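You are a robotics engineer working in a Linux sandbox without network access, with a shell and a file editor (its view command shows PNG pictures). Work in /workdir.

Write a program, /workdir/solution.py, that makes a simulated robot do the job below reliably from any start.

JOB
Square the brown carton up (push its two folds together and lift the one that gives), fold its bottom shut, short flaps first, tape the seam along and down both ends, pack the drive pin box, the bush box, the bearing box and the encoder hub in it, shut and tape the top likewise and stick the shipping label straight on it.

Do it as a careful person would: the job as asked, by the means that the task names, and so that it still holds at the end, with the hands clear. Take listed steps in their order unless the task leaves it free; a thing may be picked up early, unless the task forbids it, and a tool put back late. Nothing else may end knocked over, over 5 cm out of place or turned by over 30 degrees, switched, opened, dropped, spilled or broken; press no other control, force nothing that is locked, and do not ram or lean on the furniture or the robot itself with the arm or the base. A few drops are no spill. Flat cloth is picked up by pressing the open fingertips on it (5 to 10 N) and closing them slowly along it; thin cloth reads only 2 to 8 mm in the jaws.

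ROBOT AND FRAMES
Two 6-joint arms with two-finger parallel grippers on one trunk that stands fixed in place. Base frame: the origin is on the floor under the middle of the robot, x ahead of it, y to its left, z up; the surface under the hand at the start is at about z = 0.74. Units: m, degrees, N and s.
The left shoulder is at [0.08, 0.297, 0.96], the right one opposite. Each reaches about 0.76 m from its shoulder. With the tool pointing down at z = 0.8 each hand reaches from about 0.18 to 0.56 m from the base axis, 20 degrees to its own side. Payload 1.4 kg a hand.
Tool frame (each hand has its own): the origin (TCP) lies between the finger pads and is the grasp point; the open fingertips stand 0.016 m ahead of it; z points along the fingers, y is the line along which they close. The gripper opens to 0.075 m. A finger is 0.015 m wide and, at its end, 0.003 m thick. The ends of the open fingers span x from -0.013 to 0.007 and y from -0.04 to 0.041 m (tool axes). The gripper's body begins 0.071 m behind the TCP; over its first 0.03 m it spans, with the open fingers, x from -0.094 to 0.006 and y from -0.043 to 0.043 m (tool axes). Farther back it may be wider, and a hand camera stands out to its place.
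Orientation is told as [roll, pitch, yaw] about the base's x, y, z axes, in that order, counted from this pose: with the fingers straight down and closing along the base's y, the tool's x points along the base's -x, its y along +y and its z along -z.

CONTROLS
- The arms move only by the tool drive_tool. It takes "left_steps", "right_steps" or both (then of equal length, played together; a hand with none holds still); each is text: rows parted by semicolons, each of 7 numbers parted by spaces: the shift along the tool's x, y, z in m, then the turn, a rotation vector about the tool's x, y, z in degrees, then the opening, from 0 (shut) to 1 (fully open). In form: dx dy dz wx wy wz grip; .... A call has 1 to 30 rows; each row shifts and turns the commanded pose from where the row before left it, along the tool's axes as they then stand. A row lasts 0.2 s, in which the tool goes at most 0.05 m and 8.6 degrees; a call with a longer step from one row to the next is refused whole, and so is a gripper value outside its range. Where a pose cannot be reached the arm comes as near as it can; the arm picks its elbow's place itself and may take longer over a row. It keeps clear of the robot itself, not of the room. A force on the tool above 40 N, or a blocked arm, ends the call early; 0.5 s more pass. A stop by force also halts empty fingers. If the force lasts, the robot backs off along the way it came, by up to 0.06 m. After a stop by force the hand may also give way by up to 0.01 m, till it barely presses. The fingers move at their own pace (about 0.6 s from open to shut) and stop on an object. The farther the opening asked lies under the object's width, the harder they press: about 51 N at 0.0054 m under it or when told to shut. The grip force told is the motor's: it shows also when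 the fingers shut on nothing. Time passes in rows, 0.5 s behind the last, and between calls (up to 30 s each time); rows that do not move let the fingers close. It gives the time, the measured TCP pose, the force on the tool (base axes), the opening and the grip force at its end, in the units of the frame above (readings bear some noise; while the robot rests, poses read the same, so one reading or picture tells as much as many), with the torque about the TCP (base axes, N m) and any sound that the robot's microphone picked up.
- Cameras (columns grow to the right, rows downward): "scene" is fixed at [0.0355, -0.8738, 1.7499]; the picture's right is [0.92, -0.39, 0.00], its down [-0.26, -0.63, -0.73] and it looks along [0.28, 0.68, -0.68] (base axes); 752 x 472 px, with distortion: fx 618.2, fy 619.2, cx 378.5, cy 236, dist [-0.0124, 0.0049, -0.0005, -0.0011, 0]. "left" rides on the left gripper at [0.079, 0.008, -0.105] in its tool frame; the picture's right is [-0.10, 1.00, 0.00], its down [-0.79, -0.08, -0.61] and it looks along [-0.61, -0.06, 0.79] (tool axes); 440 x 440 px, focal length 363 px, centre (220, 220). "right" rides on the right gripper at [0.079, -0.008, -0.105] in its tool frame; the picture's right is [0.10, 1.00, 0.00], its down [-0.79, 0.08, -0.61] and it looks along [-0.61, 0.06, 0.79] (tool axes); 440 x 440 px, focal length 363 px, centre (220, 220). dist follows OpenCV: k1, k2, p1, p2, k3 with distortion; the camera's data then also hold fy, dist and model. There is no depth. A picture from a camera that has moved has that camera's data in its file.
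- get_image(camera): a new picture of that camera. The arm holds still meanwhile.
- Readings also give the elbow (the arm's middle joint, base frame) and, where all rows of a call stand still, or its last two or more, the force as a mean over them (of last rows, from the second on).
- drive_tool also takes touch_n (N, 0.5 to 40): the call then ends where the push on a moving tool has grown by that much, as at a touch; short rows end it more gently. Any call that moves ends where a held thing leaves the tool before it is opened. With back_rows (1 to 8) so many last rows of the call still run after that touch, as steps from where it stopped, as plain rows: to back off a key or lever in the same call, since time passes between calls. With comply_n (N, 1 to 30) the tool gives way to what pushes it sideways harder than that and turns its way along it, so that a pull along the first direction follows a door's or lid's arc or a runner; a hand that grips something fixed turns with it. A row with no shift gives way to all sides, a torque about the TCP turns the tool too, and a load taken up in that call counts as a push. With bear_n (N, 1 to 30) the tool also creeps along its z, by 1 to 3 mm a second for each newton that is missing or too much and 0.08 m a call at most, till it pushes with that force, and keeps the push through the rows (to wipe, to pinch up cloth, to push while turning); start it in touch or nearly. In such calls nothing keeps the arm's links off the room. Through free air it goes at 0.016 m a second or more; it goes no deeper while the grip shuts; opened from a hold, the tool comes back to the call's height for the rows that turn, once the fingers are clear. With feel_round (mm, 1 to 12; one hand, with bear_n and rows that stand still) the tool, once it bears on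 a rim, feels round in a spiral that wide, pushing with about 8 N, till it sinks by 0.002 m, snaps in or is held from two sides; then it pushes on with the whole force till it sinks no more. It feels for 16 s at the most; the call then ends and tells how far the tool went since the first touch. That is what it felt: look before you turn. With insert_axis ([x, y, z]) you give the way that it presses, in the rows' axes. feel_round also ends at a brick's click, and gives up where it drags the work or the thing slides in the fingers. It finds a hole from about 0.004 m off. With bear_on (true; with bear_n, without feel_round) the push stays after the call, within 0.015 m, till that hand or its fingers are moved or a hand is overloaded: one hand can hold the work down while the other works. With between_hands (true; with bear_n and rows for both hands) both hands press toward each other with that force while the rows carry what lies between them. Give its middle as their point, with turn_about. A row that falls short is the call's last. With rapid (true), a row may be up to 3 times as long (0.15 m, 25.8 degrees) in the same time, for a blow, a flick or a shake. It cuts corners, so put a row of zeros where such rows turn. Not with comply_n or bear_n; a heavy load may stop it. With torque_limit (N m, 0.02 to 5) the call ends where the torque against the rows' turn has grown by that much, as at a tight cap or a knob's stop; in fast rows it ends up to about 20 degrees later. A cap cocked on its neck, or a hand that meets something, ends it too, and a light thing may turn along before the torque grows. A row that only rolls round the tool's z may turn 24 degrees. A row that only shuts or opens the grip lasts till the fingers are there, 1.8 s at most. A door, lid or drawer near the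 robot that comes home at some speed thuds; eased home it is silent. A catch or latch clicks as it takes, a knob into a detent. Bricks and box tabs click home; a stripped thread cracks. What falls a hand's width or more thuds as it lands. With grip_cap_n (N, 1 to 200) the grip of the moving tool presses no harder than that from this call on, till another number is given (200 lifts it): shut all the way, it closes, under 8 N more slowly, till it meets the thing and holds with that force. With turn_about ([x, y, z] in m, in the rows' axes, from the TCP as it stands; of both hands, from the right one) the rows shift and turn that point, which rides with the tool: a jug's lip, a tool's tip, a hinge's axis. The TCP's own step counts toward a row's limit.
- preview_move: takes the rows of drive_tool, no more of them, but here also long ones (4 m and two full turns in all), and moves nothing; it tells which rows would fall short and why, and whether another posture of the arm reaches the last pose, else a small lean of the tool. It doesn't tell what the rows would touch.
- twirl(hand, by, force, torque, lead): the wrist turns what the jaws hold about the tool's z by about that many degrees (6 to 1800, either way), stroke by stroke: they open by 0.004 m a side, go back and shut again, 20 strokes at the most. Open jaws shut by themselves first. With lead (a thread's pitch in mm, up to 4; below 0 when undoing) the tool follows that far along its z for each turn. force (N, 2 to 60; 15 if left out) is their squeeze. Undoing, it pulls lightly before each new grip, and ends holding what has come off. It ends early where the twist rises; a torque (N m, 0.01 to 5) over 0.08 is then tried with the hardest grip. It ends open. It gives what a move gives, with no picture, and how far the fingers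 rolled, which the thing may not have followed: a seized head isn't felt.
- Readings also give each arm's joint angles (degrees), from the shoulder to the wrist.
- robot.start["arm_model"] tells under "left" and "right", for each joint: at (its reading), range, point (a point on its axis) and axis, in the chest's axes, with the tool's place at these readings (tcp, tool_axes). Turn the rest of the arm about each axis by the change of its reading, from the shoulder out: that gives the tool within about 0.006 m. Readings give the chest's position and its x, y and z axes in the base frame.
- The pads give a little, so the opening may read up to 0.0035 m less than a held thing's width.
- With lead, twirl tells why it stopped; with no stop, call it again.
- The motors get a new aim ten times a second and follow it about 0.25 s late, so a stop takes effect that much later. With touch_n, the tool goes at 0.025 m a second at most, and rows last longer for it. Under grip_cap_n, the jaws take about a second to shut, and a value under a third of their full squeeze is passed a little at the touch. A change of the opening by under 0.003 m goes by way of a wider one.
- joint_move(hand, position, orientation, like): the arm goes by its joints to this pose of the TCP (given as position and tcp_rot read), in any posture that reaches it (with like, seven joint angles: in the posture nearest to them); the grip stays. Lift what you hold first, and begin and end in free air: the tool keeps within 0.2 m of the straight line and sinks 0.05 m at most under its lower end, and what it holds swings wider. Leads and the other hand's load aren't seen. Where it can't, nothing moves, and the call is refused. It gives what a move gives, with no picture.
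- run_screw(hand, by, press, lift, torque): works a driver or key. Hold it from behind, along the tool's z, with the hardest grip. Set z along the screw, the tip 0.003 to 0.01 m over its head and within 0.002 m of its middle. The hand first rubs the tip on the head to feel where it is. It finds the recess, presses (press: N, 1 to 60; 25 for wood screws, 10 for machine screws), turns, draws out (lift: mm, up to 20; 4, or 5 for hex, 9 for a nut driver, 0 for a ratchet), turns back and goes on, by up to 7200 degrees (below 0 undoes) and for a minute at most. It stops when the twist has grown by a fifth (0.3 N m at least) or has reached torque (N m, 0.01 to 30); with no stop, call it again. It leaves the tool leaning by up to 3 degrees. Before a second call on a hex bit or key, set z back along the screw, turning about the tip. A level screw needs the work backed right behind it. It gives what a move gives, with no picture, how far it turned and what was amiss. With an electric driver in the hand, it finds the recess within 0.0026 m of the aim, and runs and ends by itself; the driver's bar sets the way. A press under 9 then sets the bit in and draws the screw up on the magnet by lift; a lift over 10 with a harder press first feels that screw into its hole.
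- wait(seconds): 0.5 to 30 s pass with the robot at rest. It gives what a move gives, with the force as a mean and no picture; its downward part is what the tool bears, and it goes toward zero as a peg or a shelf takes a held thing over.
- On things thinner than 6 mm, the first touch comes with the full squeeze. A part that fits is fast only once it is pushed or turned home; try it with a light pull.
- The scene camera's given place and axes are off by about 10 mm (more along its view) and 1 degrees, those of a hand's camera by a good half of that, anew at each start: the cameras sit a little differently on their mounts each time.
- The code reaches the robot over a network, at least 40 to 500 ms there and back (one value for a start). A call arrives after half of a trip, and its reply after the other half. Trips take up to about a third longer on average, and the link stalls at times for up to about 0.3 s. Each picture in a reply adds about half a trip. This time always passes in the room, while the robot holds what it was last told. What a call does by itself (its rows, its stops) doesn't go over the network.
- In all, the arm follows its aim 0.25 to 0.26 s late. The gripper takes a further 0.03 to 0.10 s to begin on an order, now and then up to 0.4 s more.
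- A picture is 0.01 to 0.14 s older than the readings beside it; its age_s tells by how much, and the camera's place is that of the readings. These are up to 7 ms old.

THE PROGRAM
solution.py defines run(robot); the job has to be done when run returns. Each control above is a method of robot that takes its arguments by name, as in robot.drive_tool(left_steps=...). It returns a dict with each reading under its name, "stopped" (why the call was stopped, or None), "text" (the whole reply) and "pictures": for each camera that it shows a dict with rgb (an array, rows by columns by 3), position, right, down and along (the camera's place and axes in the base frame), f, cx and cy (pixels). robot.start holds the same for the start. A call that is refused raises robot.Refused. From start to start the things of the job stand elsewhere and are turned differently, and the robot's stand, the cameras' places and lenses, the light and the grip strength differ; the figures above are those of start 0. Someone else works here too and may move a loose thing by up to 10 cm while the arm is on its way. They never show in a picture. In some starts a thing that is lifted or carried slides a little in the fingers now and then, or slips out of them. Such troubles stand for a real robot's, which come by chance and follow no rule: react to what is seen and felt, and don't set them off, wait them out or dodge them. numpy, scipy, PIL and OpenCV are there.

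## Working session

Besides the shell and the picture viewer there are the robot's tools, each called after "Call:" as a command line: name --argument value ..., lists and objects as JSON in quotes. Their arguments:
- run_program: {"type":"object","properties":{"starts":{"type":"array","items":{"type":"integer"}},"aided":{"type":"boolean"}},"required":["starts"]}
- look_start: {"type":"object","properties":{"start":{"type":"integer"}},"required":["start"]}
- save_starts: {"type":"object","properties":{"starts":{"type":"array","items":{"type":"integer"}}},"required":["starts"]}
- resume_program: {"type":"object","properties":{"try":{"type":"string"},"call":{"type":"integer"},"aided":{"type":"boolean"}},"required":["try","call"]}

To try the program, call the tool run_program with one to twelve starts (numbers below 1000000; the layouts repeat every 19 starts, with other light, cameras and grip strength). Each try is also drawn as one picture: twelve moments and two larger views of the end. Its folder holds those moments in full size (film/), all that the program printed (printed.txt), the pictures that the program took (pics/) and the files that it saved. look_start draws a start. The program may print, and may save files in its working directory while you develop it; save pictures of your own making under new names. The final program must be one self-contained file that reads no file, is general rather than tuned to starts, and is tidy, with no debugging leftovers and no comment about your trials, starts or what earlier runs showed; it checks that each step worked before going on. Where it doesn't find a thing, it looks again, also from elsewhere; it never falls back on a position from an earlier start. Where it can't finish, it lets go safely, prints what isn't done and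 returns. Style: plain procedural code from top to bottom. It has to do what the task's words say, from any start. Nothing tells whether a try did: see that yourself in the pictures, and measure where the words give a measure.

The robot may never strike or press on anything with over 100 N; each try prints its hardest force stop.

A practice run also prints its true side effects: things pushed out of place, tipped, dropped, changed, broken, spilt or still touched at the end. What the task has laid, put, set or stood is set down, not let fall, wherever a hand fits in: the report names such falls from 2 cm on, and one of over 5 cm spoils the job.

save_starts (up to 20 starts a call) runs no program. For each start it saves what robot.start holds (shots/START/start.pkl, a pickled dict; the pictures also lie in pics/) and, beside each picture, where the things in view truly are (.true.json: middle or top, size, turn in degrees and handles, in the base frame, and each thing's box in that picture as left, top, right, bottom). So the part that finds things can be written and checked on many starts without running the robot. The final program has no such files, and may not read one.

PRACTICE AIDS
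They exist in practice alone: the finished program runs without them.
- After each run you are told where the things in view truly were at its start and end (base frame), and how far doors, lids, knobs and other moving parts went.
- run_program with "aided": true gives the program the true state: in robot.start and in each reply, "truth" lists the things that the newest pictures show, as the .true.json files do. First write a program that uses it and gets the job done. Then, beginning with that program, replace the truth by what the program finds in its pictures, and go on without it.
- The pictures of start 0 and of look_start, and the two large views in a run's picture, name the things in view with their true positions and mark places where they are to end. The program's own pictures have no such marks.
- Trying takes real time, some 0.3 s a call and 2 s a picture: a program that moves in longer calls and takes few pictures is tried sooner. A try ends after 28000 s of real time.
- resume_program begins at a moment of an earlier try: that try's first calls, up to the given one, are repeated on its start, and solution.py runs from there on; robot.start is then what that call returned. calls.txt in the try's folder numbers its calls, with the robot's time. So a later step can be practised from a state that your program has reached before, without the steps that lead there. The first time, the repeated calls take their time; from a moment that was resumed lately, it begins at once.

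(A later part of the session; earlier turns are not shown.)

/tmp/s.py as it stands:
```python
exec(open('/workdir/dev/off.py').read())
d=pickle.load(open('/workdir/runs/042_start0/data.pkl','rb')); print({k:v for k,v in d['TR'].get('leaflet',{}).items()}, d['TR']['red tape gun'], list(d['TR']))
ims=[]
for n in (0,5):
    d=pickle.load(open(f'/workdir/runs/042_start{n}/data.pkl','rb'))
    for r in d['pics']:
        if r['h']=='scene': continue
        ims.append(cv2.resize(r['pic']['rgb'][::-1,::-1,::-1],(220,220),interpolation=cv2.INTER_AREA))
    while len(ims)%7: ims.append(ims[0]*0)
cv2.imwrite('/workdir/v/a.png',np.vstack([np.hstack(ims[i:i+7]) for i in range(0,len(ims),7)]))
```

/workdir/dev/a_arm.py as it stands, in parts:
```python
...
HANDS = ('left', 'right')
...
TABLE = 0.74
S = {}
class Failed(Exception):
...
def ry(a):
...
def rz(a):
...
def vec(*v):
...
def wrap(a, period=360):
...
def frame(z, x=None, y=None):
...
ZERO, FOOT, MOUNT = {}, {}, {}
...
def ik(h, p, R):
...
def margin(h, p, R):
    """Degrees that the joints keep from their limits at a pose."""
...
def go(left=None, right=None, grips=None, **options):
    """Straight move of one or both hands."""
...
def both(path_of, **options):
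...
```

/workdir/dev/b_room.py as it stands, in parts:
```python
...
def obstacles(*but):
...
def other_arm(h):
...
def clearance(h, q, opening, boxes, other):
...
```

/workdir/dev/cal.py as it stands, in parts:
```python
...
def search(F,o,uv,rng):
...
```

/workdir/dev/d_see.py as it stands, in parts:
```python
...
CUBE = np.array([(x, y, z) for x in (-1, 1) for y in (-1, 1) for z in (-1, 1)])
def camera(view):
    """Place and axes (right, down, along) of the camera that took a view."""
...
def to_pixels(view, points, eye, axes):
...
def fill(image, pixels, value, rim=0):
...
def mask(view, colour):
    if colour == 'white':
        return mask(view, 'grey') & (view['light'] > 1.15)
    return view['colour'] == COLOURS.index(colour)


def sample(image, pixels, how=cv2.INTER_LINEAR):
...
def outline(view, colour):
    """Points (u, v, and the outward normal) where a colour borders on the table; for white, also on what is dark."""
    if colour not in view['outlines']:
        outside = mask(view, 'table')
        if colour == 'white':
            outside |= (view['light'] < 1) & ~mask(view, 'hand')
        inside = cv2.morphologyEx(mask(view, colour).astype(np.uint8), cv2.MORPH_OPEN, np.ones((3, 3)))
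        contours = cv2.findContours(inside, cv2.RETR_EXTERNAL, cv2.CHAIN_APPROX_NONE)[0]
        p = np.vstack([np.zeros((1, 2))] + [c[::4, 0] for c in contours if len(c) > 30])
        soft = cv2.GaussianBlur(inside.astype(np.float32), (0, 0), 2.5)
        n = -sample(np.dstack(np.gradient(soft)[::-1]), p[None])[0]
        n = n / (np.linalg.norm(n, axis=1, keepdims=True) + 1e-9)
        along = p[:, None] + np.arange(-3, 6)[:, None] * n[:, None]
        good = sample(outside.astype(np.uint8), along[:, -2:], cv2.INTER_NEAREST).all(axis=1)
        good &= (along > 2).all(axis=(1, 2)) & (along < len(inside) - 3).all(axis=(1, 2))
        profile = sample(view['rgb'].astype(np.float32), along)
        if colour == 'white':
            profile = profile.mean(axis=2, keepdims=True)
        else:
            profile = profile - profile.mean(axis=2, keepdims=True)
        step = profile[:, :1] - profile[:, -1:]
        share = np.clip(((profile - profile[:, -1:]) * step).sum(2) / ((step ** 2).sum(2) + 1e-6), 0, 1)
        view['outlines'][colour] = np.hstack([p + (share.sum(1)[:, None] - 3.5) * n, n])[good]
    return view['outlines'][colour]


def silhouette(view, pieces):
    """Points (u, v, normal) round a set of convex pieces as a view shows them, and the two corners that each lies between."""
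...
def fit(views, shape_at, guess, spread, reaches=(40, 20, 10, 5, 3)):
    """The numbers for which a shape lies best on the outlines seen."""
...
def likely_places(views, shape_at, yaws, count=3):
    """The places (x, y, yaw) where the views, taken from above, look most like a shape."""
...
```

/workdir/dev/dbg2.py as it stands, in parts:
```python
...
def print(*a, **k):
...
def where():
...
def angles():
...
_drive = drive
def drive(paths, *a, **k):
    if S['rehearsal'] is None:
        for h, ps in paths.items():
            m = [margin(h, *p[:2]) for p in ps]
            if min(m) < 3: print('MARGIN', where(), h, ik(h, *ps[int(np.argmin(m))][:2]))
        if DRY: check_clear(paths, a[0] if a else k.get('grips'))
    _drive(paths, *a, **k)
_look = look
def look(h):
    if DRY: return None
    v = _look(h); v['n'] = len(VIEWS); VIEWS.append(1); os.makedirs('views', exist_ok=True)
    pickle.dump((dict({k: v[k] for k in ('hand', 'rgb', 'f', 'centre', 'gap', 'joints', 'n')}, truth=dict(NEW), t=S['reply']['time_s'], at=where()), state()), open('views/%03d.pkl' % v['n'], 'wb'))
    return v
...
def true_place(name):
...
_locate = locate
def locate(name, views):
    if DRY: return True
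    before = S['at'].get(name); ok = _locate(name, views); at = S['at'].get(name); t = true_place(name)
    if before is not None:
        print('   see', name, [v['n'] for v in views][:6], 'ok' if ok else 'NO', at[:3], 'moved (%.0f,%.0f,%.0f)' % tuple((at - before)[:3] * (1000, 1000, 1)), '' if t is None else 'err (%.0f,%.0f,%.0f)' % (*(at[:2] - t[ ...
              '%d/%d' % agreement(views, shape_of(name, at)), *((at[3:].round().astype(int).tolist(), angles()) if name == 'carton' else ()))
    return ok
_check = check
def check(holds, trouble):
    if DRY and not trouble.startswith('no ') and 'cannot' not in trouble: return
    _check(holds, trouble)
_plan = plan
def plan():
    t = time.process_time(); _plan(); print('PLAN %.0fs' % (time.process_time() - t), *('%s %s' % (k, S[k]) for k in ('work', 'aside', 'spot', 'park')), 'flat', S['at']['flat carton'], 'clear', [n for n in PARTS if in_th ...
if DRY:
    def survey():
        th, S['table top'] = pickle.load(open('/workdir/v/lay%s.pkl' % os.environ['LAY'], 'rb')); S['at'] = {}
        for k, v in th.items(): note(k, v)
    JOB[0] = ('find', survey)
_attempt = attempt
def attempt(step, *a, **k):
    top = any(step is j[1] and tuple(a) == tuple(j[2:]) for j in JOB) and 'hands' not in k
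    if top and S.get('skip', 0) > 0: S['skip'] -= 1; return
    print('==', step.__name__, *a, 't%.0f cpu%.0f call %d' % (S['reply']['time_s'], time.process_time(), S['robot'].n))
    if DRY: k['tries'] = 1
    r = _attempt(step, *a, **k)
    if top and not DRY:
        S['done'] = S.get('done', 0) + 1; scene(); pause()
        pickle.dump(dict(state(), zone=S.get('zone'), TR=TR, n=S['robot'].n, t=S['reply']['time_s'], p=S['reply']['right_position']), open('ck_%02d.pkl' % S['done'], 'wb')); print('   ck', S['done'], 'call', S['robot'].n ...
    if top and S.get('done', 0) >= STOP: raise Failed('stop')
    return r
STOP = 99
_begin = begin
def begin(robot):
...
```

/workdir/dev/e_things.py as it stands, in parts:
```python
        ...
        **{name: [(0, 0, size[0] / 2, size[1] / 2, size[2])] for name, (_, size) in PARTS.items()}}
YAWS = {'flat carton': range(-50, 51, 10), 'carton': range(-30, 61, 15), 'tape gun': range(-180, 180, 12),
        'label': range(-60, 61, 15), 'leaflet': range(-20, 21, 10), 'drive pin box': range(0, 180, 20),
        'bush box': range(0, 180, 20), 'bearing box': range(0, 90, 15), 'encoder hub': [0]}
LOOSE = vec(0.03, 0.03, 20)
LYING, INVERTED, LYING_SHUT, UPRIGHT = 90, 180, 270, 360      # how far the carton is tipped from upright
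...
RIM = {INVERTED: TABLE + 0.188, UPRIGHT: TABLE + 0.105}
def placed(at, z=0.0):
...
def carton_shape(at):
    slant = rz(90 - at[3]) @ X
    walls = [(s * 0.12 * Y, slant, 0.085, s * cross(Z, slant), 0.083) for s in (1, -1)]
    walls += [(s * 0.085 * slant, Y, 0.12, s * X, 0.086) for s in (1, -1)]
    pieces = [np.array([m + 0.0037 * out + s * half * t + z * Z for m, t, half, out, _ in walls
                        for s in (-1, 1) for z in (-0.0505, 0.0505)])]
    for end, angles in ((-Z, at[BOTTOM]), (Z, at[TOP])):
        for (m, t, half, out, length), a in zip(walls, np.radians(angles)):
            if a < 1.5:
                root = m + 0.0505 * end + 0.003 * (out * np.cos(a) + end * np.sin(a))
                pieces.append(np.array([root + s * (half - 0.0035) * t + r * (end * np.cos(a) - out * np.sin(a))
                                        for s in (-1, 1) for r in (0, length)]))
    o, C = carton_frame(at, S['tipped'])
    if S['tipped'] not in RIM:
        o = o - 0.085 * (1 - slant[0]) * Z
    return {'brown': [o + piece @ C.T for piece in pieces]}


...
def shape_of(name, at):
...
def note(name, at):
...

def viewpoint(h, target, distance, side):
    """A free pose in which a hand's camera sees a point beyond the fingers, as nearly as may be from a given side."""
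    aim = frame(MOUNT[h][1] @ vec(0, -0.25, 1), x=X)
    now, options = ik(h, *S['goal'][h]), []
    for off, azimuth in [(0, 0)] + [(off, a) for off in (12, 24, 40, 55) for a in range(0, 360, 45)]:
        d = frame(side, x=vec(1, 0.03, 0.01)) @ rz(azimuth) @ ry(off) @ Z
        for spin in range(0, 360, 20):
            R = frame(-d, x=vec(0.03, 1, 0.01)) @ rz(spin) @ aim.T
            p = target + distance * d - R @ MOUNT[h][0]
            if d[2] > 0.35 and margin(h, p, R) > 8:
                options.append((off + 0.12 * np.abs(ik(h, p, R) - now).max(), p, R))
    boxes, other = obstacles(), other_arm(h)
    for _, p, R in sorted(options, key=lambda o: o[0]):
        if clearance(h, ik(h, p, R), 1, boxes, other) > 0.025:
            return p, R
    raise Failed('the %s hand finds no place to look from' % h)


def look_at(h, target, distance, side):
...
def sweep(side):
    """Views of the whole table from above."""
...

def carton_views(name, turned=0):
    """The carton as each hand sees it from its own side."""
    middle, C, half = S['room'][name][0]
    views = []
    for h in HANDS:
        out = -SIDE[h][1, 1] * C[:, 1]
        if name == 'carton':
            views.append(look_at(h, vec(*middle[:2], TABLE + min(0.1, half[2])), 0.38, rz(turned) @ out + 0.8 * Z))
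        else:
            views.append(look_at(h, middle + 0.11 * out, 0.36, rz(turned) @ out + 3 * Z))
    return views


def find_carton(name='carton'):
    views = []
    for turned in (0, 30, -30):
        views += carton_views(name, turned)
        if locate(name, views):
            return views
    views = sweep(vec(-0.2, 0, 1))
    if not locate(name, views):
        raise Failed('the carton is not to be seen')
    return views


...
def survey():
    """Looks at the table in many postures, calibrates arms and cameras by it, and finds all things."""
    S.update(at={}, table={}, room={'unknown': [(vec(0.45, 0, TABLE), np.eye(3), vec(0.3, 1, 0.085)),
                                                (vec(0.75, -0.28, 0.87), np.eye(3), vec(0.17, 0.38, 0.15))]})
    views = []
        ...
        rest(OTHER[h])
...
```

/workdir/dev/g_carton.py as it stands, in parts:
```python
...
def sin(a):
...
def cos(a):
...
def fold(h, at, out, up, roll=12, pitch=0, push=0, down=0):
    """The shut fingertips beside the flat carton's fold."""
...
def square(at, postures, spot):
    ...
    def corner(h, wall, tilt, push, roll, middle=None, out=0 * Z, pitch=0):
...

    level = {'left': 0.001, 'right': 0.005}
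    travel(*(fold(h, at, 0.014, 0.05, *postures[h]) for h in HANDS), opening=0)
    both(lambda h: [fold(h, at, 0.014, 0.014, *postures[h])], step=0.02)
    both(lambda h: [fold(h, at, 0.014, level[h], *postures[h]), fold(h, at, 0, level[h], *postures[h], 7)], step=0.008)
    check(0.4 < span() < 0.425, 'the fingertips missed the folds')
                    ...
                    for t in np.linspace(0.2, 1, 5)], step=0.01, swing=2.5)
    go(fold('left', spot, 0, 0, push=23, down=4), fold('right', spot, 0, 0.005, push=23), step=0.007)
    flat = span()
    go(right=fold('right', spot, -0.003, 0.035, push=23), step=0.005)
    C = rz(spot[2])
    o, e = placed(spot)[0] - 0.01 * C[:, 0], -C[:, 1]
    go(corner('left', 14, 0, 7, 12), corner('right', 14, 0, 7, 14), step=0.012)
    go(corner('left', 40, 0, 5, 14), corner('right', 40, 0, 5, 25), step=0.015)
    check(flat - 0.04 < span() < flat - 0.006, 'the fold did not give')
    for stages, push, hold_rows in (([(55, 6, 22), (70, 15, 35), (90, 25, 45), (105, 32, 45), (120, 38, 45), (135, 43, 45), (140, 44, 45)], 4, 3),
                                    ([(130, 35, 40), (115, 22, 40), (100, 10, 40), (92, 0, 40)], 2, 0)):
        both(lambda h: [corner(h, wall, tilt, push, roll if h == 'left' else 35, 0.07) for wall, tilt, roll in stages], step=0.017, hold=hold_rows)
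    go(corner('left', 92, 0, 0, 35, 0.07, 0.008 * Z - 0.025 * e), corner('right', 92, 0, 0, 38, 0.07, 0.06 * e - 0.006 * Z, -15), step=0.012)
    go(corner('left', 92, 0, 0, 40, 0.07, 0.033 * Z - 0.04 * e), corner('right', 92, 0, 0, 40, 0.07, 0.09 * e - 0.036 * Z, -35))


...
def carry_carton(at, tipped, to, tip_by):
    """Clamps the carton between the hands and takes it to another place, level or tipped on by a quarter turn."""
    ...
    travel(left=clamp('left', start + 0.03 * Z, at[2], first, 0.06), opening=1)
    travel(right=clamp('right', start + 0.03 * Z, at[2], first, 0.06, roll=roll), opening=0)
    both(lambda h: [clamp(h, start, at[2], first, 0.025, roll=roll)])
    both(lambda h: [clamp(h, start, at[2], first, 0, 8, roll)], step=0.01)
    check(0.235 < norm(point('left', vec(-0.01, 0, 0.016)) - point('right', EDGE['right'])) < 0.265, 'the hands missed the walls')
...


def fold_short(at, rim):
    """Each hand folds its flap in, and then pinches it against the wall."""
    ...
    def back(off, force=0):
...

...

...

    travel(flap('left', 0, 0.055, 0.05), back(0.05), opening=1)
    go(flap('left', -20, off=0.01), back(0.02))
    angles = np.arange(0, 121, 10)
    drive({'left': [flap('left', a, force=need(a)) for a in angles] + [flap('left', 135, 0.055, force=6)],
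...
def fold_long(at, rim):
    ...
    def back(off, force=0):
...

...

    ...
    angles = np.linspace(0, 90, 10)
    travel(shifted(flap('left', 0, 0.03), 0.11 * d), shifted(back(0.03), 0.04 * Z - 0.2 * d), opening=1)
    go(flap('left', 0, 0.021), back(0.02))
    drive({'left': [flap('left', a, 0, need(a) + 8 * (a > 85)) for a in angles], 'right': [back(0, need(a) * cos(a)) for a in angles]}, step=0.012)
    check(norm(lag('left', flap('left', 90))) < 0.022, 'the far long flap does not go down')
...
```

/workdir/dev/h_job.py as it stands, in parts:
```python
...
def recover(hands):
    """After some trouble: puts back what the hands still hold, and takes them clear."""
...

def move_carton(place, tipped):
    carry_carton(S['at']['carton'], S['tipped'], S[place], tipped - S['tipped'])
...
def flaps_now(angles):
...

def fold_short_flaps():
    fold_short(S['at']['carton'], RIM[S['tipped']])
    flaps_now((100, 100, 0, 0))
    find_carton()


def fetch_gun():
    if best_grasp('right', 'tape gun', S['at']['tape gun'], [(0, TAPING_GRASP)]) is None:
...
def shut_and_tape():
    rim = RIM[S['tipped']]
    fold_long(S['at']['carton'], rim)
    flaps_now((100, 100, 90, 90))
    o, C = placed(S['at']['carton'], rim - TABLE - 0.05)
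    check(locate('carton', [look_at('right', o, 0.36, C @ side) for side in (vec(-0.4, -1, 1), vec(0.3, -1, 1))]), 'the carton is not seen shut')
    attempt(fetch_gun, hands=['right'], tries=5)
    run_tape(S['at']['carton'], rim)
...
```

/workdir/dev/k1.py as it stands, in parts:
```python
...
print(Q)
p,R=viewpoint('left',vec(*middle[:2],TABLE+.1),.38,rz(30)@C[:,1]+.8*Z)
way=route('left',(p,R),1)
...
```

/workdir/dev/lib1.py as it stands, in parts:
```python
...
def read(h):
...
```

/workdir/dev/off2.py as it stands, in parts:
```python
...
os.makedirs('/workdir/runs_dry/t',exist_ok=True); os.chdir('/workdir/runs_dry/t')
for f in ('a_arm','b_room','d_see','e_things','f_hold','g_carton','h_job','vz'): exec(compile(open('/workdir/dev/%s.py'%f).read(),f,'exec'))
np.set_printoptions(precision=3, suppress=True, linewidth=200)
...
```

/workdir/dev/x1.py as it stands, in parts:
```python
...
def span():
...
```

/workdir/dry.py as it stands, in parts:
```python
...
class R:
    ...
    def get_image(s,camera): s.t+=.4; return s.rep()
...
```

```bash
cd /workdir; cat > dev/ed.py <<'Q'
import sys
def ed(f, *pairs):
    p='/workdir/dev/%s.py'%f; s=open(p).read()
    for a,b in zip(pairs[::2],pairs[1::2]):
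        assert s.count(a)==1,(f,s.count(a),a[:70]); s=s.replace(a,b)
    open(p,'w').write(s)
def fn(f, name, new):
    "replace a whole top-level function"
    import re
    p='/workdir/dev/%s.py'%f; s=open(p).read()
    m=re.search(r'^def %s\(.*?(?=^\S|\Z)'%name, s[0:], re.S|re.M); i=m.start()
    m=re.compile(r'^\S',re.M).search(s,s.index('\n',i)+1); j=m.start() if m else len(s)
    open(p,'w').write(s[:i]+(new.strip('\n')+('\n\n\n' if m else '\n') if new else '')+s[j:])
Q
python3 - <<'Q'
exec(open('/workdir/dev/ed.py').read())
ed('d_see', """        if colour == 'white':
            outside |= (view['light'] < 1) & ~mask(view, 'hand')
""", """        if colour == 'white':
            outside |= (view['light'] < 1) & ~mask(view, 'hand')
        if colour == 'brown':
            outside |= mask(view, 'grey')
""", "for white, also on what is dark.", "white and brown also stand out against some more.",
 "cv2.findContours(inside, cv2.RETR_EXTERNAL,", "cv2.findContours(inside, cv2.RETR_LIST if colour == 'brown' else cv2.RETR_EXTERNAL,")
fn('d_see','agreement','''
def cover(view, pieces):
    image, (eye, axes) = np.zeros_like(view['colour']), camera(view)
    for piece in pieces:
        fill(image, to_pixels(view, piece, eye, axes), 1)
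    return image


def agreement(views, shape):
    """How many points of a shape's outline the views bear out (in the direction with the fewest), and how many they gainsay."""
    good = bad = 0
    for view in views:
        normals = [np.zeros((1, 2))]
        for colour, pieces in shape.items():
            s, covered = silhouette(view, pieces), cover(view, pieces)
            s = s[(np.abs(s[:, :2] - view['centre']) < 212).all(axis=1)]
            (u0, v0), (u1, v1) = ((s[:, :2] + d * s[:, 2:4]).round().astype(int).T for d in (-4, 4))
            own, table, edge = mask(view, colour), mask(view, 'table'), covered[v0, u0] > covered[v1, u1]
            normals.append(s[edge & own[v0, u0] & ~own[v1, u1] & ~mask(view, 'hand')[v1, u1], 2:4])
            bad += (edge & (table[v0, u0] | own[v0, u0] & own[v1, u1])).sum()
        normals = np.vstack(normals)
        good += 2 * np.linalg.eigvalsh(normals.T @ normals)[0]
    return good, bad


def misfit(views, pieces, colour='brown'):
    """The pixels that tell against a shape, as a share of all that it covers or that have its colour."""
    wrong, counted = 0, 2000
    for view in views:
        covered, own = cover(view, pieces) > 0, mask(view, colour)
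        own = own & (cv2.distanceTransform((~covered).astype(np.uint8), cv2.DIST_L1, 3) < 80)
        plain = mask(view, 'table') | mask(view, 'grey')
        wrong += (covered & plain).sum() + (own & ~covered).sum()
        counted += (own | covered & plain).sum()
    return wrong / counted
''')
ed('e_things', """    pieces = [np.array([m + 0.0037 * out + s * half * t + z * Z for m, t, half, out, _ in walls
                        for s in (-1, 1) for z in (-0.0505, 0.0505)])]
""", """    pieces = [m + CUBE * (0.0018, half + 0.0025, 0.0505) @ np.array([out, t, Z]) + 0.0019 * out for m, t, half, out, _ in walls]
""", """            if a < 1.5:
                root = m + 0.0505 * end + 0.003 * (out * np.cos(a) + end * np.sin(a))
                pieces.append(np.array([root + s * (half - 0.0035) * t + r * (end * np.cos(a) - out * np.sin(a))
                                        for s in (-1, 1) for r in (0, length)]))
""", """            root = m + 0.0505 * end + 0.003 * (out * np.cos(a) + end * np.sin(a))
            pieces.append(np.array([root + s * (half - 0.0035) * t + r * (end * np.cos(a) - out * np.sin(a))
                                    for s in (-1, 1) for r in (-0.001, length)]))
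""", " 'carton': range(-30, 61, 15),", "")
fn('e_things','viewpoint','''
def viewpoint(h, target, distance, side):
    """A free pose in which a hand's camera sees a point beyond the fingers, as nearly as may be from a given side."""
    now, boxes, other = ik(h, *S['goal'][h]), obstacles(), other_arm(h)
    for up, nearer, offs in ((0.25, 1, (12, 24)), (0.1, 0.9, (12, 24, 36)), (0.15, 0.8, (15, 30, 45, 60))):
        aim, options = frame(MOUNT[h][1] @ vec(0, -up, 1), x=X), []
        for off, azimuth in [(0, 0)] + [(off, a) for off in offs for a in range(0, 360, 45)]:
            d = frame(side, x=vec(1, 0.03, 0.01)) @ rz(azimuth) @ ry(off) @ Z
            for spin in range(0, 360, 20):
                R = frame(-d, x=vec(0.03, 1, 0.01)) @ rz(spin) @ aim.T
                p = target + nearer * distance * d - R @ MOUNT[h][0]
                if d[2] > 0.4 and margin(h, p, R) > 6:
                    options.append((off + 0.12 * np.abs(ik(h, p, R) - now).max(), p, R))
        for _, p, R in sorted(options, key=lambda o: o[0]):
            if clearance(h, ik(h, p, R), 1, boxes, other) > 0.025:
                return p, R
    raise Failed('the %s hand finds no place to look from' % h)
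''')
fn('e_things','locate','''
def locate(name, views):
    """Fits a thing to these views, first near its last place, then anywhere. True if they bear it out."""
    def shape_at(at):
        return shape_of(name, at)

    def tried(at, reaches):
        at = np.concatenate([at, S['at'].get(name, at)[len(at):]])
        spread = LOOSE if len(at) == 3 else np.concatenate([LOOSE, [S['leaning']], np.where(at[4:] < 60, 5, 0.001)])
        at = fit(views, shape_at, at, spread, reaches)
        good, bad = agreement(views, shape_at(at))
        if 'carton' in name:
            return good * (1 - misfit(views, shape_at(at)['brown']) / 0.1), at
        return good - (0.3 if name in ('leaflet', 'drive pin box') else 2) * bad, at

    mark, at = tried(S['at'][name], (40, 25, 15, 8, 4, 3)) if name in S['at'] else (0, None)
    if mark < 25:
        places = likely_cartons(views) if name == 'carton' else likely_places(views, shape_at, YAWS[name])
        mark, at = max((tried(at, (25, 15, 8, 4, 3)) for at in places), key=lambda t: t[0])
    if mark >= 25:
        note(name, at)
    return mark >= 25


def likely_cartons(views):
    """The places round its last one where the opened carton fits these views best."""
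    last = S['at']['carton'][:3]
    corners = np.vstack(shape_of('carton', vec(0, 0, 0))['brown'])
    small = [dict(view, colour=view['colour'][1::4, 1::4], f=view['f'] / 4, centre=(view['centre'] - 1) / 4) for view in views]
    steps = 0.03 * np.arange(-5, 6)
    places = [last + (x, y, yaw) for x in steps for y in steps for yaw in range(-45, 46, 15)]
    return sorted(places, key=lambda at: misfit(small, [corners @ rz(at[2]).T + (*at[:2], 0)]))[:4]
''')
fn('e_things','carton_views','''
def carton_view(name, h, azimuth):
    middle, C, half = S['room'][name][0]
    side = rz(azimuth) @ X
    if name == 'carton':
        return look_at(h, vec(*middle[:2], TABLE + min(0.12, half[2])), 0.5, side + 0.9 * Z)
    return look_at(h, middle + 0.11 * np.sign(side[1]) * C[:, 1], 0.38, side + 3 * Z)
''')
fn('e_things','find_carton','''
def locate_carton(name, views):
    """While the carton is being tipped, it may stand either way."""
    for S['tipped'] in S['tippings']:
        if locate(name, views):
            S['tippings'] = [S['tipped']]
            return True
    return False


def find_carton(name='carton'):
    """Looks at the carton with each hand from its own side, and from more sides if need be."""
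    views = []
    for h, azimuth in (('left', 115), ('right', -135), ('left', 150), ('right', -170), ('left', 90)):
        try:
            views.append(carton_view(name, h, azimuth))
        except Failed as trouble:
            print(trouble)
        if len(views) > 1 and locate_carton(name, views):
            return views
    views += sweep(vec(-0.2, 0, 1))
    check(locate_carton(name, views), 'the carton is not to be seen')
    return views


def still_there(name='carton', hands=HANDS):
    """A last look before the hands touch the carton."""
    if S['rehearsal'] is None:
        views = [look(h) for h in hands]
        check(misfit(views, shape_of(name, S['at'][name])['brown']) < 0.2, 'the carton is not where it was')
''')
ed('e_things', "S.update(at={}, table={}, room=", "S.update(at={}, table={}, tippings=[LYING], room=")
ed('g_carton', """    go(fold('left', spot, 0, 0, push=23, down=4), fold('right', spot, 0, 0.005, push=23), step=0.007)
    flat = span()
    go(right=fold('right', spot, -0.003, 0.035, push=23), step=0.005)
    C = rz(spot[2])
    o, e = placed(spot)[0] - 0.01 * C[:, 0], -C[:, 1]
    go(corner('left', 14, 0, 7, 12), corner('right', 14, 0, 7, 14), step=0.012)
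    go(corner('left', 40, 0, 5, 14), corner('right', 40, 0, 5, 25), step=0.015)
    check(flat - 0.04 < span() < flat - 0.006, 'the fold did not give')
""", """    C = rz(spot[2])
    o, e, flat = placed(spot)[0] - 0.01 * C[:, 0], -C[:, 1], span()
    for force in (26, 30, 33):
        go(fold('left', spot, 0, 0, push=force, down=4), fold('right', spot, 0, 0.005, push=force), step=0.007)
        go(right=fold('right', spot, -0.003, 0.035, push=force), step=0.005)
        both(lambda h: [corner(h, wall, 0, push, 12 if h == 'left' else roll)
                        for wall, push, roll in ((15, 0.7 * force, 14), (25, 12, 18), (40, 7, 25))], step=0.01)
        if span() < flat - 0.013:
            break
    check(flat - 0.05 < span() < flat - 0.013, 'the fold did not give')
""", """*postures[h]) for h in HANDS), opening=0)
""", """*postures[h]) for h in HANDS), opening=0)
    still_there('flat carton')
""", """0.06, roll=roll), opening=0)
""", """0.06, roll=roll), opening=0)
    still_there()
""", """back(0.05), opening=1)
""", """back(0.05), opening=1)
    still_there()
""", """0.04 * Z - 0.2 * d), opening=1)
""", """0.04 * Z - 0.2 * d), opening=1)
    still_there()
""")
fn('h_job','attempt','''
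def regain():
    """After some trouble the carton may stand elsewhere."""
    recover(HANDS)
    if 'carton' in S['room']:
        find_carton()


def attempt(step, *arguments, mend=regain, tries=3):
    for tries_left in reversed(range(tries)):
        try:
            return step(*arguments)
        except (Failed, S['robot'].Refused) as trouble:
            print('%s: %s' % (step.__name__.replace('_', ' '), trouble))
            if not tries_left:
                raise Failed(str(trouble))
            mend()
''')
fn('h_job','move_carton','''
def stands(place, tipped):
    return S['tipped'] == tipped and (np.abs(S['at']['carton'][:3] - S[place]) < (0.014, 0.02, 6)).all()


def move_carton(place, tipped):
    for _ in range(3):
        if stands(place, tipped):
            return
        before = S['tipped']
        S['tippings'] = [tipped, before][:1 + (tipped != before)]
        carry_carton(S['at']['carton'], before, S[place], tipped - before)
        S['tipped'] = tipped
        note('carton', [*S[place], *S['at']['carton'][3:]])
        find_carton()
    check(stands(place, tipped), 'the carton does not stay where it is put')
''')
fn('h_job','fold_short_flaps','''
def fold_short_flaps():
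    move_carton('work', S['tipped'])
    fold_short(S['at']['carton'], RIM[S['tipped']])
    flaps_now((100, 100, 0, 0))
    find_carton()
''')
ed('h_job', "attempt(fetch_gun, hands=['right'], tries=5)", "attempt(fetch_gun, mend=lambda: recover(['right']), tries=5)",
  "    rim = RIM[S['tipped']]\n", "    rim = RIM[S['tipped']]\n    move_carton('work', S['tipped'])\n",
  "0.36, C @ side) for side in (vec(-0.4, -1, 1), vec(0.3, -1, 1))]", "0.42, side) for side in (vec(-0.4, -1, 1), vec(-1, -0.6, 1))]")
ed('dbg2', "and 'hands' not in k", "and 'mend' not in k",
 "'%d/%d' % agreement(views, shape_of(name, at)),", "'%d/%d' % agreement(views, shape_of(name, at)), '%.3f' % misfit(views, shape_of(name, at)['brown']) if 'carton' in name else '',",
 "_check = check\n", """def still_there(name='carton', hands=HANDS):
    if S['rehearsal'] is None and not DRY:
        views = [look(h) for h in hands]; t = true_place(name); at = S['at'][name]
        print('   still', [v['n'] for v in views], '%.3f' % misfit(views, shape_of(name, at)['brown']), 'err (%.0f,%.0f,%.0f)' % (*(at[:2] - t[:2]) * 1000, wrap(at[2] - t[2], 90)))
_check = check
""", "S['at'] = {}\n", "S['at'] = {}; S['tippings'] = [LYING]\n",
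 "    _drive(paths, *a, **k)\n", """    _drive(paths, *a, **k)
    if S['rehearsal'] is None and not DRY and any(f.name in TRACE for f in traceback.extract_stack()) and not any(f.name == 'travel' for f in traceback.extract_stack()):
        S['robot'].get_image(camera='scene'); now = (true_place('carton') * (1000, 1000, 1)).round().astype(int).tolist(), angles()
        print('     ', where(), 'c%d' % S['robot'].n, *now, 'F', *(np.round(S['reply'][h + '_ft_force']).astype(int).tolist() for h in HANDS))
TRACE = ()
""")
open('/workdir/dev/x1.py','a').write("TRACE = ('fold_short', 'fold_long', 'run_tape', 'square')\n")
Q
./B dev/dbg2.py dev/x1.py; time ./DD 0 6 9 12 16 17 18 4
```

```text
0 PLAN 2s work [ 0.42  -0.175 30.   ] aside [ 0.37 -0.28 12.  ] spot [ 0.38  -0.105  5.   ] park [ 0.35 -0.62 35.  ] flat [ 0.345 -0.048 19.   ] clear []
   span 0.341
   span 0.347
   span 0.340
   span 0.340
   span 0.340
   span 0.340
   lag left [ -4.  40. -47.]
   lag right [-12. -21. -20.]
   gap 0.0000
   gap 0.0000
   gap 0.0000
   gap 0.0000
   gap 0.0000
   gap 0.0000
   gap 0.0000
   gap 0.0000
   gap 0.0000
   lag left [ -6.  41. -46.]
   lag right [-13. -22. -19.]
   gap 0.0000
6 PLAN 7s work [ 0.42  -0.175 30.   ] aside [ 0.37 -0.28 12.  ] spot [ 0.335 -0.18  -5.   ] park [ 0.35 -0.65 35.  ] flat [ 0.384 -0.249 14.   ] clear ['bearing box', 'encoder hub']
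   gap 0.0000
   gap 0.0000
   span 0.334
   span 0.346
   span 0.339
   span 0.339
   span 0.339
   span 0.339
   lag left [ -4.  40. -47.]
   lag right [-12. -21. -20.]
   gap 0.0000
   gap 0.0000
   gap 0.0000
   gap 0.0000
   gap 0.0000
   gap 0.0000
   gap 0.0000
   gap 0.0000
   lag left [ -6.  41. -46.]
   lag right [-13. -22. -19.]
   gap 0.0000
9 PLAN 3s work [ 0.42  -0.175 30.   ] aside [ 0.37 -0.28 12.  ] spot [ 0.38  -0.105  5.   ] park [ 0.38 -0.62 35.  ] flat [ 0.458 -0.188 18.   ] clear ['bearing box', 'encoder hub']
HIT reach_down:1131 {'left encoder hub': 0}
   gap 0.0000
   gap 0.0000
   span 0.335
   span 0.347
   span 0.340
   span 0.340
   span 0.340
   span 0.340
   lag left [ -4.  40. -47.]
   lag right [-12. -21. -20.]
   gap 0.0000
   gap 0.0000
   gap 0.0000
   gap 0.0000
   gap 0.0000
   gap 0.0000
   gap 0.0000
   gap 0.0000
   gap 0.0000
   lag left [ -6.  41. -46.]
   lag right [-13. -22. -19.]
   gap 0.0000
12 PLAN 7s work [ 0.42  -0.175 30.   ] aside [ 0.37 -0.28 12.  ] spot [ 0.32 -0.18 -5.  ] park [ 0.35 -0.62 35.  ] flat [ 0.286 -0.189  1.   ] clear []
   span 0.338
   span 0.345
   span 0.339
   span 0.339
   span 0.339
   span 0.339
HIT look_at:928 {'left label': -4}
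the right hand finds no place to look from
   lag left [ -4.  40. -47.]
   lag right [-12. -21. -20.]
   gap 0.0000
   gap 0.0000
   gap 0.0000
   gap 0.0000
   gap 0.0000
   gap 0.0000
   gap 0.0000
   gap 0.0000
   gap 0.0000
   lag left [ -6.  41. -46.]
   lag right [-13. -22. -19.]
   gap 0.0000
16 PLAN 4s work [ 0.42  -0.175 30.   ] aside [ 0.37 -0.28 12.  ] spot [ 0.35  -0.105  5.   ] park [ 0.35 -0.62 35.  ] flat [ 0.375 -0.115  0.   ] clear ['bearing box']
   gap 0.0000
   span 0.345
   span 0.346
   span 0.339
   span 0.339
   span 0.339
   span 0.339
   lag left [ -4.  40. -47.]
   lag right [-12. -21. -20.]
   gap 0.0000
   gap 0.0000
   gap 0.0000
   gap 0.0000
   gap 0.0000
   gap 0.0000
   gap 0.0000
   gap 0.0000
   gap 0.0000
   lag left [ -6.  41. -46.]
   lag right [-13. -22. -19.]
   gap 0.0000
17 PLAN 9s work [ 0.42  -0.175 30.   ] aside [ 0.37 -0.28 12.  ] spot [ 0.38 -0.13  5.  ] park [ 0.35 -0.62 35.  ] flat [ 0.411 -0.102  4.   ] clear []
   span 0.348
   span 0.346
   span 0.339
   span 0.339
   span 0.339
   span 0.339
   lag left [ -4.  40. -47.]
   lag right [-12. -21. -20.]
   gap 0.0000
   gap 0.0000
   gap 0.0000
   gap 0.0000
   gap 0.0000
   gap 0.0000
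   gap 0.0000
   gap 0.0000
   gap 0.0000
   lag left [ -6.  41. -46.]
   lag right [-13. -22. -19.]
   gap 0.0000
18 PLAN 11s work [ 0.42  -0.175 30.   ] aside [ 0.37 -0.28 12.  ] spot [ 0.335 -0.18  -5.   ] park [ 0.38 -0.62 35.  ] flat [  0.434  -0.199 -23.   ] clear ['encoder hub']
   gap 0.0000
   span 0.351
   span 0.346
   span 0.339
   span 0.339
   span 0.339
   span 0.339
   lag left [ -4.  40. -47.]
   lag right [-12. -21. -20.]
   gap 0.0000
   gap 0.0000
   gap 0.0000
   gap 0.0000
   gap 0.0000
   gap 0.0000
   gap 0.0000
   gap 0.0000
   lag left [ -6.  41. -46.]
   lag right [-13. -22. -19.]
   gap 0.0000
4 PLAN 2s work [ 0.42  -0.175 30.   ] aside [ 0.37 -0.28 12.  ] spot [ 0.365 -0.105  5.   ] park [ 0.35 -0.62 35.  ] flat [ 0.344 -0.111 24.   ] clear ['bearing box', 'encoder hub']
   gap 0.0000
   gap 0.0000
   span 0.334
   span 0.347
   span 0.340
   span 0.340
   span 0.340
   span 0.340
   lag left [ -4.  40. -47.]
   lag right [-12. -21. -20.]
   gap 0.0000
   gap 0.0000
   gap 0.0000
   gap 0.0000
   gap 0.0000
   gap 0.0000
   gap 0.0000
   gap 0.0000
   gap 0.0000
   lag left [ -6.  41. -46.]
   lag right [-13. -22. -19.]
   gap 0.0000
real	2m7.972s
user	4m7.421s
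sys	0m1.866s
```

```bash
cd /workdir; sed -i "s/grep -v '^END\\\\|^\$'/grep -v '^END\\\\|^\$\\\\|^   '/" DD; cat DD
```

```text
#!/bin/bash
cd /workdir; echo "$@" | tr ' ' '\n' | xargs -P2 -I{} sh -c './D {} > v/dry{}.txt 2>&1'; for n in "$@"; do grep -v '^END\|^$\|^   ' v/dry$n.txt | cut -c1-250; done
```

Call:
run_program --starts '[16,9,6,17]' --aided true

```text
start 16: the program ran to its end; ended at 259 s after 147 calls; force stops 0; side effects: none; picture: runs/045_start16/film.png
truly, at the start (base frame, m): brown carton middle [0.375, -0.115, 0.742], turned -90.0 degrees; drive pin box middle [0.316, 0.285, 0.755], turned 128.0 degrees; brown carton inside top [0.33, -0.115, 0.828], turned -90.0 degrees; bush box middle [0.241, 0.154, 0.755], turned -159.0 degrees; bearing box middle [0.274, 0.041, 0.75], turned -92.0 degrees; encoder hub middle [0.36, 0.08, 0.753], turned -90.0 degrees; shipping label middle [0.49, 0.13, 0.815], turned -90.0 degrees; brown carton front bottom flap middle [0.281, -0.115, 0.742], turned to 0.0 degrees (shut 90.0, open 0.0); brown carton left bottom flap middle [0.285, -0.08, 0.749], turned to 0.0 degrees (shut 90.0, open 0.0); brown carton left wall middle [0.375, -0.08, 0.749], turned to 2.0 degrees (shut 90.0, open 0.0); brown carton back bottom flap middle [0.281, -0.285, 0.752], turned to 0.0 degrees (shut 90.0, open 0.0); brown carton back wall middle [0.375, -0.285, 0.752], turned to 178.0 degrees (shut 90.0, open 0.0); brown carton left top flap middle [0.465, -0.08, 0.749], turned to 0.0 degrees (shut 90.0, open 0.0); brown carton front top flap middle [0.469, -0.115, 0.742], turned to 0.0 degrees (shut 90.0, open 0.0); label feeder middle [0.516, 0.13, 0.777], turned -90.0 degrees; brown carton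 right bottom flap middle [0.285, -0.32, 0.745], turned to -0.0 degrees (shut 90.0, open 0.0)
truly, at the end (base frame, m): brown carton middle [0.317, -0.016, 0.742], turned -104.0 degrees; drive pin box middle [0.316, 0.285, 0.755], turned 128.0 degrees; bush box middle [0.245, 0.164, 0.755], turned -165.0 degrees; encoder hub middle [0.362, 0.125, 0.753], turned -93.0 degrees; shipping label middle [0.49, 0.13, 0.815], turned -90.0 degrees; red tape gun middle [0.354, -0.617, 0.769], turned 35.0 degrees; brown carton right top flap middle [0.354, -0.237, 0.745], turned to -0.0 degrees (shut 90.0, open 0.0); brown carton right wall middle [0.267, -0.215, 0.745], turned to 2.0 degrees (shut 90.0, open 0.0); brown carton back top flap middle [0.367, -0.204, 0.752], turned to 0.1 degrees (shut 90.0, open 0.0); label feeder middle [0.516, 0.13, 0.777], turned -90.0 degrees; brown carton back wall middle [0.276, -0.181, 0.752], turned to 178.0 degrees (shut 90.0, open 0.0); brown carton left bottom flap middle [0.238, 0.04, 0.749], turned to -0.1 degrees (shut 90.0, open 0.0); brown carton back bottom flap middle [0.185, -0.158, 0.752], turned to 0.1 degrees (shut 90.0, open 0.0); brown carton left wall middle [0.326, 0.018, 0.749], turned to 2.0 degrees (shut 90.0, open 0.0); brown carton front bottom flap middle [0.226, 0.007, 0.742], turned to 0.1 degrees (shut 90.0, open 0.0)
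truly, parts that move: brown carton front bottom flap turns from 90 (shut) to 0 (open) degrees: 0 at the start, 0 to 0.1 on the way, 0.1 at the end; brown carton left bottom flap turns from 90 (shut) to 0 (open) degrees: 0 at the start, -0.1 to 0 on the way, -0.1 at the end; brown carton left wall turns from 90 (shut) to 0 (open) degrees: 2 at the start, 2 to 2.8 on the way, 2 at the end; brown carton back bottom flap turns from 90 (shut) to 0 (open) degrees: 0 at the start, 0 to 0.1 on the way, 0.1 at the end; brown carton back wall turns from 90 (shut) to 0 (open) degrees: 178 at the start, 177.2 to 178 on the way, 178 at the end; brown carton left top flap turns from 90 (shut) to 0 (open) degrees: 0 at the start, -0.2 to 0 on the way, -0.2 at the end; brown carton front top flap turns from 90 (shut) to 0 (open) degrees: 0 at the start, 0 to 0.4 on the way, 0.3 at the end; brown carton right bottom flap turns from 90 (shut) to 0 (open) degrees: -0 at the start, -0.1 to -0 on the way, -0 at the end

start 9: the program ran to its end; ended at 329 s after 203 calls; force stops 0; side effects: none; picture: runs/045_start9/film.png
truly, at the start (base frame, m): brown carton middle [0.458, -0.188, 0.742], turned -72.0 degrees; drive pin box middle [0.495, 0.177, 0.755], turned 110.0 degrees; brown carton inside top [0.415, -0.202, 0.828], turned -72.0 degrees; bush box middle [0.348, 0.096, 0.755], turned 70.0 degrees; bearing box middle [0.334, -0.011, 0.75], turned 98.0 degrees; encoder hub middle [0.46, 0.035, 0.753], turned 165.0 degrees; shipping label middle [0.62, 0.073, 0.815], turned -113.0 degrees; brown carton left bottom flap middle [0.361, -0.183, 0.749], turned to 0.0 degrees (shut 90.0, open 0.0); brown carton front bottom flap middle [0.369, -0.217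, 0.742], turned to 0.0 degrees (shut 90.0, open 0.0); brown carton left wall middle [0.446, -0.154, 0.749], turned to 2.0 degrees (shut 90.0, open 0.0); brown carton left top flap middle [0.532, -0.126, 0.749], turned to 0.0 degrees (shut 90.0, open 0.0); brown carton back bottom flap middle [0.422, -0.378, 0.752], turned to 0.0 degrees (shut 90.0, open 0.0); brown carton front top flap middle [0.547, -0.158, 0.742], turned to 0.0 degrees (shut 90.0, open 0.0); brown carton back wall middle [0.511, -0.349, 0.752], turned to 178.0 degrees (shut 90.0, open 0.0); brown carton right bottom flap middle [0.437, -0.411, 0.745], turned to -0.0 degrees (shut 90.0, open 0.0); brown carton right wall middle [0.522, -0.382, 0.745], turned to 2.0 degrees (shut 90.0, open 0.0)
truly, at the end (base frame, m): brown carton middle [0.371, -0.106, 0.742], turned -86.0 degrees; drive pin box middle [0.495, 0.177, 0.755], turned 110.0 degrees; brown carton inside top [0.326, -0.109, 0.828], turned -86.0 degrees; bush box middle [0.348, 0.096, 0.755], turned 70.0 degrees; bearing box middle [0.443, 0.088, 0.75], turned 69.0 degrees; shipping label middle [0.62, 0.073, 0.815], turned -113.0 degrees; red tape gun middle [0.377, -0.62, 0.769], turned 35.0 degrees; brown carton right bottom flap middle [0.295, -0.316, 0.745], turned to -0.0 degrees (shut 90.0, open 0.0); brown carton right wall middle [0.384, -0.31, 0.745], turned to 2.0 degrees (shut 90.0, open 0.0); brown carton back bottom flap middle [0.288, -0.281, 0.752], turned to 0.0 degrees (shut 90.0, open 0.0); brown carton back wall middle [0.382, -0.275, 0.752], turned to 178.0 degrees (shut 90.0, open 0.0); brown carton right top flap middle [0.474, -0.304, 0.745], turned to 0.1 degrees (shut 90.0, open 0.0); brown carton back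 top flap middle [0.476, -0.269, 0.752], turned to 0.0 degrees (shut 90.0, open 0.0)
truly, parts that move: brown carton left bottom flap turns from 90 (shut) to 0 (open) degrees: 0 at the start, 0 to 0 on the way, 0 at the end; brown carton front bottom flap turns from 90 (shut) to 0 (open) degrees: 0 at the start, 0 to 0.1 on the way, 0.1 at the end; brown carton left wall turns from 90 (shut) to 0 (open) degrees: 2 at the start, 2 to 2.7 on the way, 2 at the end; brown carton left top flap turns from 90 (shut) to 0 (open) degrees: 0 at the start, 0 to 0 on the way, 0 at the end; brown carton back bottom flap turns from 90 (shut) to 0 (open) degrees: 0 at the start, 0 to 0 on the way, 0 at the end; brown carton front top flap turns from 90 (shut) to 0 (open) degrees: 0 at the start, 0 to 0.3 on the way, 0.3 at the end; brown carton back wall turns from 90 (shut) to 0 (open) degrees: 178 at the start, 177.3 to 178 on the way, 178 at the end; brown carton right bottom flap turns from 90 (shut) to 0 (open) degrees: -0 at the start, -0 to -0 on the way, -0 at the end

start 6: the program ran to its end; ended at 1346 s after 783 calls; force stops 3, the hardest at 44 N; side effects: none; picture: runs/045_start6/film.png
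truly, at the start (base frame, m): brown carton middle [0.384, -0.249, 0.742], turned -76.0 degrees; drive pin box middle [0.391, 0.137, 0.755], turned 16.0 degrees; brown carton inside top [0.341, -0.259, 0.828], turned -76.0 degrees; bush box middle [0.267, 0.161, 0.755], turned 57.0 degrees; bearing box middle [0.271, -0.069, 0.75], turned -14.0 degrees; encoder hub middle [0.421, -0.03, 0.753], turned 110.0 degrees; shipping label middle [0.521, 0.003, 0.815], turned -106.0 degrees; brown carton left bottom flap middle [0.289, -0.236, 0.749], turned to 0.0 degrees (shut 90.0, open 0.0); brown carton left wall middle [0.376, -0.215, 0.749], turned to 2.0 degrees (shut 90.0, open 0.0); brown carton front bottom flap middle [0.293, -0.271, 0.742], turned to 0.0 degrees (shut 90.0, open 0.0); brown carton left top flap middle [0.463, -0.193, 0.749], turned to 0.0 degrees (shut 90.0, open 0.0); brown carton front top flap middle [0.475, -0.227, 0.742], turned to 0.0 degrees (shut 90.0, open 0.0); brown carton back bottom flap middle [0.333, -0.436, 0.752], turned to 0.0 degrees (shut 90.0, open 0.0); brown carton back wall middle [0.424, -0.414, 0.752], turned to 178.0 degrees (shut 90.0, open 0.0); brown carton right bottom flap middle [0.345, -0.469, 0.745], turned to -0.0 degrees (shut 90.0, open 0.0); brown carton back top flap middle [0.516, -0.392, 0.752], turned to 0.0 degrees (shut 90.0, open 0.0)
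truly, at the end (base frame, m): brown carton middle [0.344, -0.231, 0.876], turned -60.0 degrees; drive pin box middle [0.391, 0.137, 0.755], turned 16.0 degrees; brown carton inside top [0.419, -0.187, 0.921], turned -60.0 degrees; bush box middle [0.267, 0.161, 0.755], turned 57.0 degrees; red tape gun middle [0.349, -0.647, 0.769], turned 34.0 degrees; brown carton front bottom flap middle [0.345, -0.23, 0.97], turned to 1.4 degrees (shut 90.0, open 0.0); brown carton right bottom flap middle [0.482, -0.293, 0.966], turned to 2.6 degrees (shut 90.0, open 0.0); brown carton right wall middle [0.483, -0.295, 0.876], turned to 87.7 degrees (shut 90.0, open 0.0); brown carton right top flap middle [0.482, -0.295, 0.787], turned to -0.0 degrees (shut 90.0, open 0.0); brown carton front top flap middle [0.346, -0.23, 0.783], turned to 2.0 degrees (shut 90.0, open 0.0); brown carton left bottom flap middle [0.379, -0.122, 0.917], turned to 98.1 degrees (shut 90.0, open 0.0); brown carton back bottom flap middle [0.496, -0.149, 0.97], turned to 1.4 degrees (shut 90.0, open 0.0); brown carton back wall middle [0.497, -0.148, 0.876], turned to 92.3 degrees (shut 90.0, open 0.0); brown carton left wall middle [0.359, -0.084, 0.876], turned to 87.7 degrees (shut 90.0, open 0.0); brown carton back top flap middle [0.498, -0.148, 0.783], turned to -0.8 degrees (shut 90.0, open 0.0)
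truly, parts that move: brown carton left bottom flap turns from 90 (shut) to 0 (open) degrees: 0 at the start, 0 to 162.6 on the way, 98.1 at the end; brown carton left wall turns from 90 (shut) to 0 (open) degrees: 2 at the start, 2 to 135 on the way, 87.7 at the end; brown carton front bottom flap turns from 90 (shut) to 0 (open) degrees: 0 at the start, -1.4 to 1.5 on the way, 1.4 at the end; brown carton left top flap turns from 90 (shut) to 0 (open) degrees: 0 at the start, 0 to 1 on the way, 1 at the end; brown carton front top flap turns from 90 (shut) to 0 (open) degrees: 0 at the start, -1.3 to 9.3 on the way, 2 at the end; brown carton back bottom flap turns from 90 (shut) to 0 (open) degrees: 0 at the start, 0 to 2.2 on the way, 1.4 at the end; brown carton back wall turns from 90 (shut) to 0 (open) degrees: 178 at the start, 45 to 178 on the way, 92.3 at the end; brown carton right bottom flap turns from 90 (shut) to 0 (open) degrees: -0 at the start, -0 to 5.4 on the way, 2.6 at the end

start 17: the program ran to its end; ended at 315 s after 168 calls; force stops 0; side effects: none; picture: runs/045_start17/film.png
truly, at the start (base frame, m): brown carton middle [0.411, -0.102, 0.742], turned -86.0 degrees; drive pin box middle [0.411, 0.305, 0.755], turned -95.0 degrees; brown carton inside top [0.367, -0.106, 0.828], turned -86.0 degrees; bush box middle [0.275, 0.236, 0.755], turned -113.0 degrees; bearing box middle [0.386, 0.222, 0.75], turned 4.0 degrees; encoder hub middle [0.341, 0.132, 0.753], turned 79.0 degrees; shipping label middle [0.491, 0.16, 0.815], turned -99.0 degrees; brown carton left bottom flap middle [0.319, -0.074, 0.749], turned to 0.0 degrees (shut 90.0, open 0.0); brown carton front bottom flap middle [0.318, -0.109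, 0.742], turned to 0.0 degrees (shut 90.0, open 0.0); brown carton left wall middle [0.409, -0.067, 0.749], turned to 2.0 degrees (shut 90.0, open 0.0); brown carton left top flap middle [0.499, -0.061, 0.749], turned to 0.0 degrees (shut 90.0, open 0.0); brown carton back bottom flap middle [0.33, -0.279, 0.752], turned to 0.0 degrees (shut 90.0, open 0.0); brown carton front top flap middle [0.505, -0.096, 0.742], turned to 0.0 degrees (shut 90.0, open 0.0); label feeder middle [0.517, 0.156, 0.777], turned -99.0 degrees; brown carton back wall middle [0.424, -0.272, 0.752], turned to 178.0 degrees (shut 90.0, open 0.0); brown carton right bottom flap middle [0.337, -0.314, 0.745], turned to -0.0 degrees (shut 90.0, open 0.0)
truly, at the end (base frame, m): brown carton middle [0.347, -0.014, 0.742], turned -93.0 degrees; drive pin box middle [0.411, 0.305, 0.755], turned -95.0 degrees; bearing box middle [0.386, 0.222, 0.75], turned 4.0 degrees; encoder hub middle [0.341, 0.134, 0.753], turned 79.0 degrees; shipping label middle [0.491, 0.16, 0.815], turned -99.0 degrees; red tape gun middle [0.351, -0.618, 0.769], turned 35.0 degrees; brown carton right wall middle [0.335, -0.219, 0.745], turned to 2.0 degrees (shut 90.0, open 0.0); brown carton right bottom flap middle [0.245, -0.214, 0.745], turned to 0.1 degrees (shut 90.0, open 0.0); label feeder middle [0.517, 0.156, 0.777], turned -99.0 degrees; brown carton right top flap middle [0.425, -0.224, 0.745], turned to 0.2 degrees (shut 90.0, open 0.0); brown carton back wall middle [0.337, -0.184, 0.752], turned to 178.0 degrees (shut 90.0, open 0.0); brown carton back bottom flap middle [0.243, -0.179, 0.751], turned to 0.2 degrees (shut 90.0, open 0.0); brown carton back top flap middle [0.431, -0.189, 0.751],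 turned to 0.2 degrees (shut 90.0, open 0.0); brown carton left bottom flap middle [0.259, 0.026, 0.749], turned to 0.1 degrees (shut 90.0, open 0.0); brown carton left wall middle [0.349, 0.021, 0.749], turned to 2.0 degrees (shut 90.0, open 0.0)
truly, parts that move: brown carton left bottom flap turns from 90 (shut) to 0 (open) degrees: 0 at the start, 0 to 0.1 on the way, 0.1 at the end; brown carton front bottom flap turns from 90 (shut) to 0 (open) degrees: 0 at the start, 0 to 0.1 on the way, 0.1 at the end; brown carton left wall turns from 90 (shut) to 0 (open) degrees: 2 at the start, 2 to 2.1 on the way, 2 at the end; brown carton left top flap turns from 90 (shut) to 0 (open) degrees: 0 at the start, -0.1 to 0 on the way, -0.1 at the end; brown carton back bottom flap turns from 90 (shut) to 0 (open) degrees: 0 at the start, 0 to 0.2 on the way, 0.2 at the end; brown carton front top flap turns from 90 (shut) to 0 (open) degrees: 0 at the start, 0 to 0.3 on the way, 0.3 at the end; brown carton back wall turns from 90 (shut) to 0 (open) degrees: 178 at the start, 177.9 to 178 on the way, 178 at the end; brown carton right bottom flap turns from 90 (shut) to 0 (open) degrees: -0 at the start, -0 to 0.1 on the way, 0.1 at the end
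```

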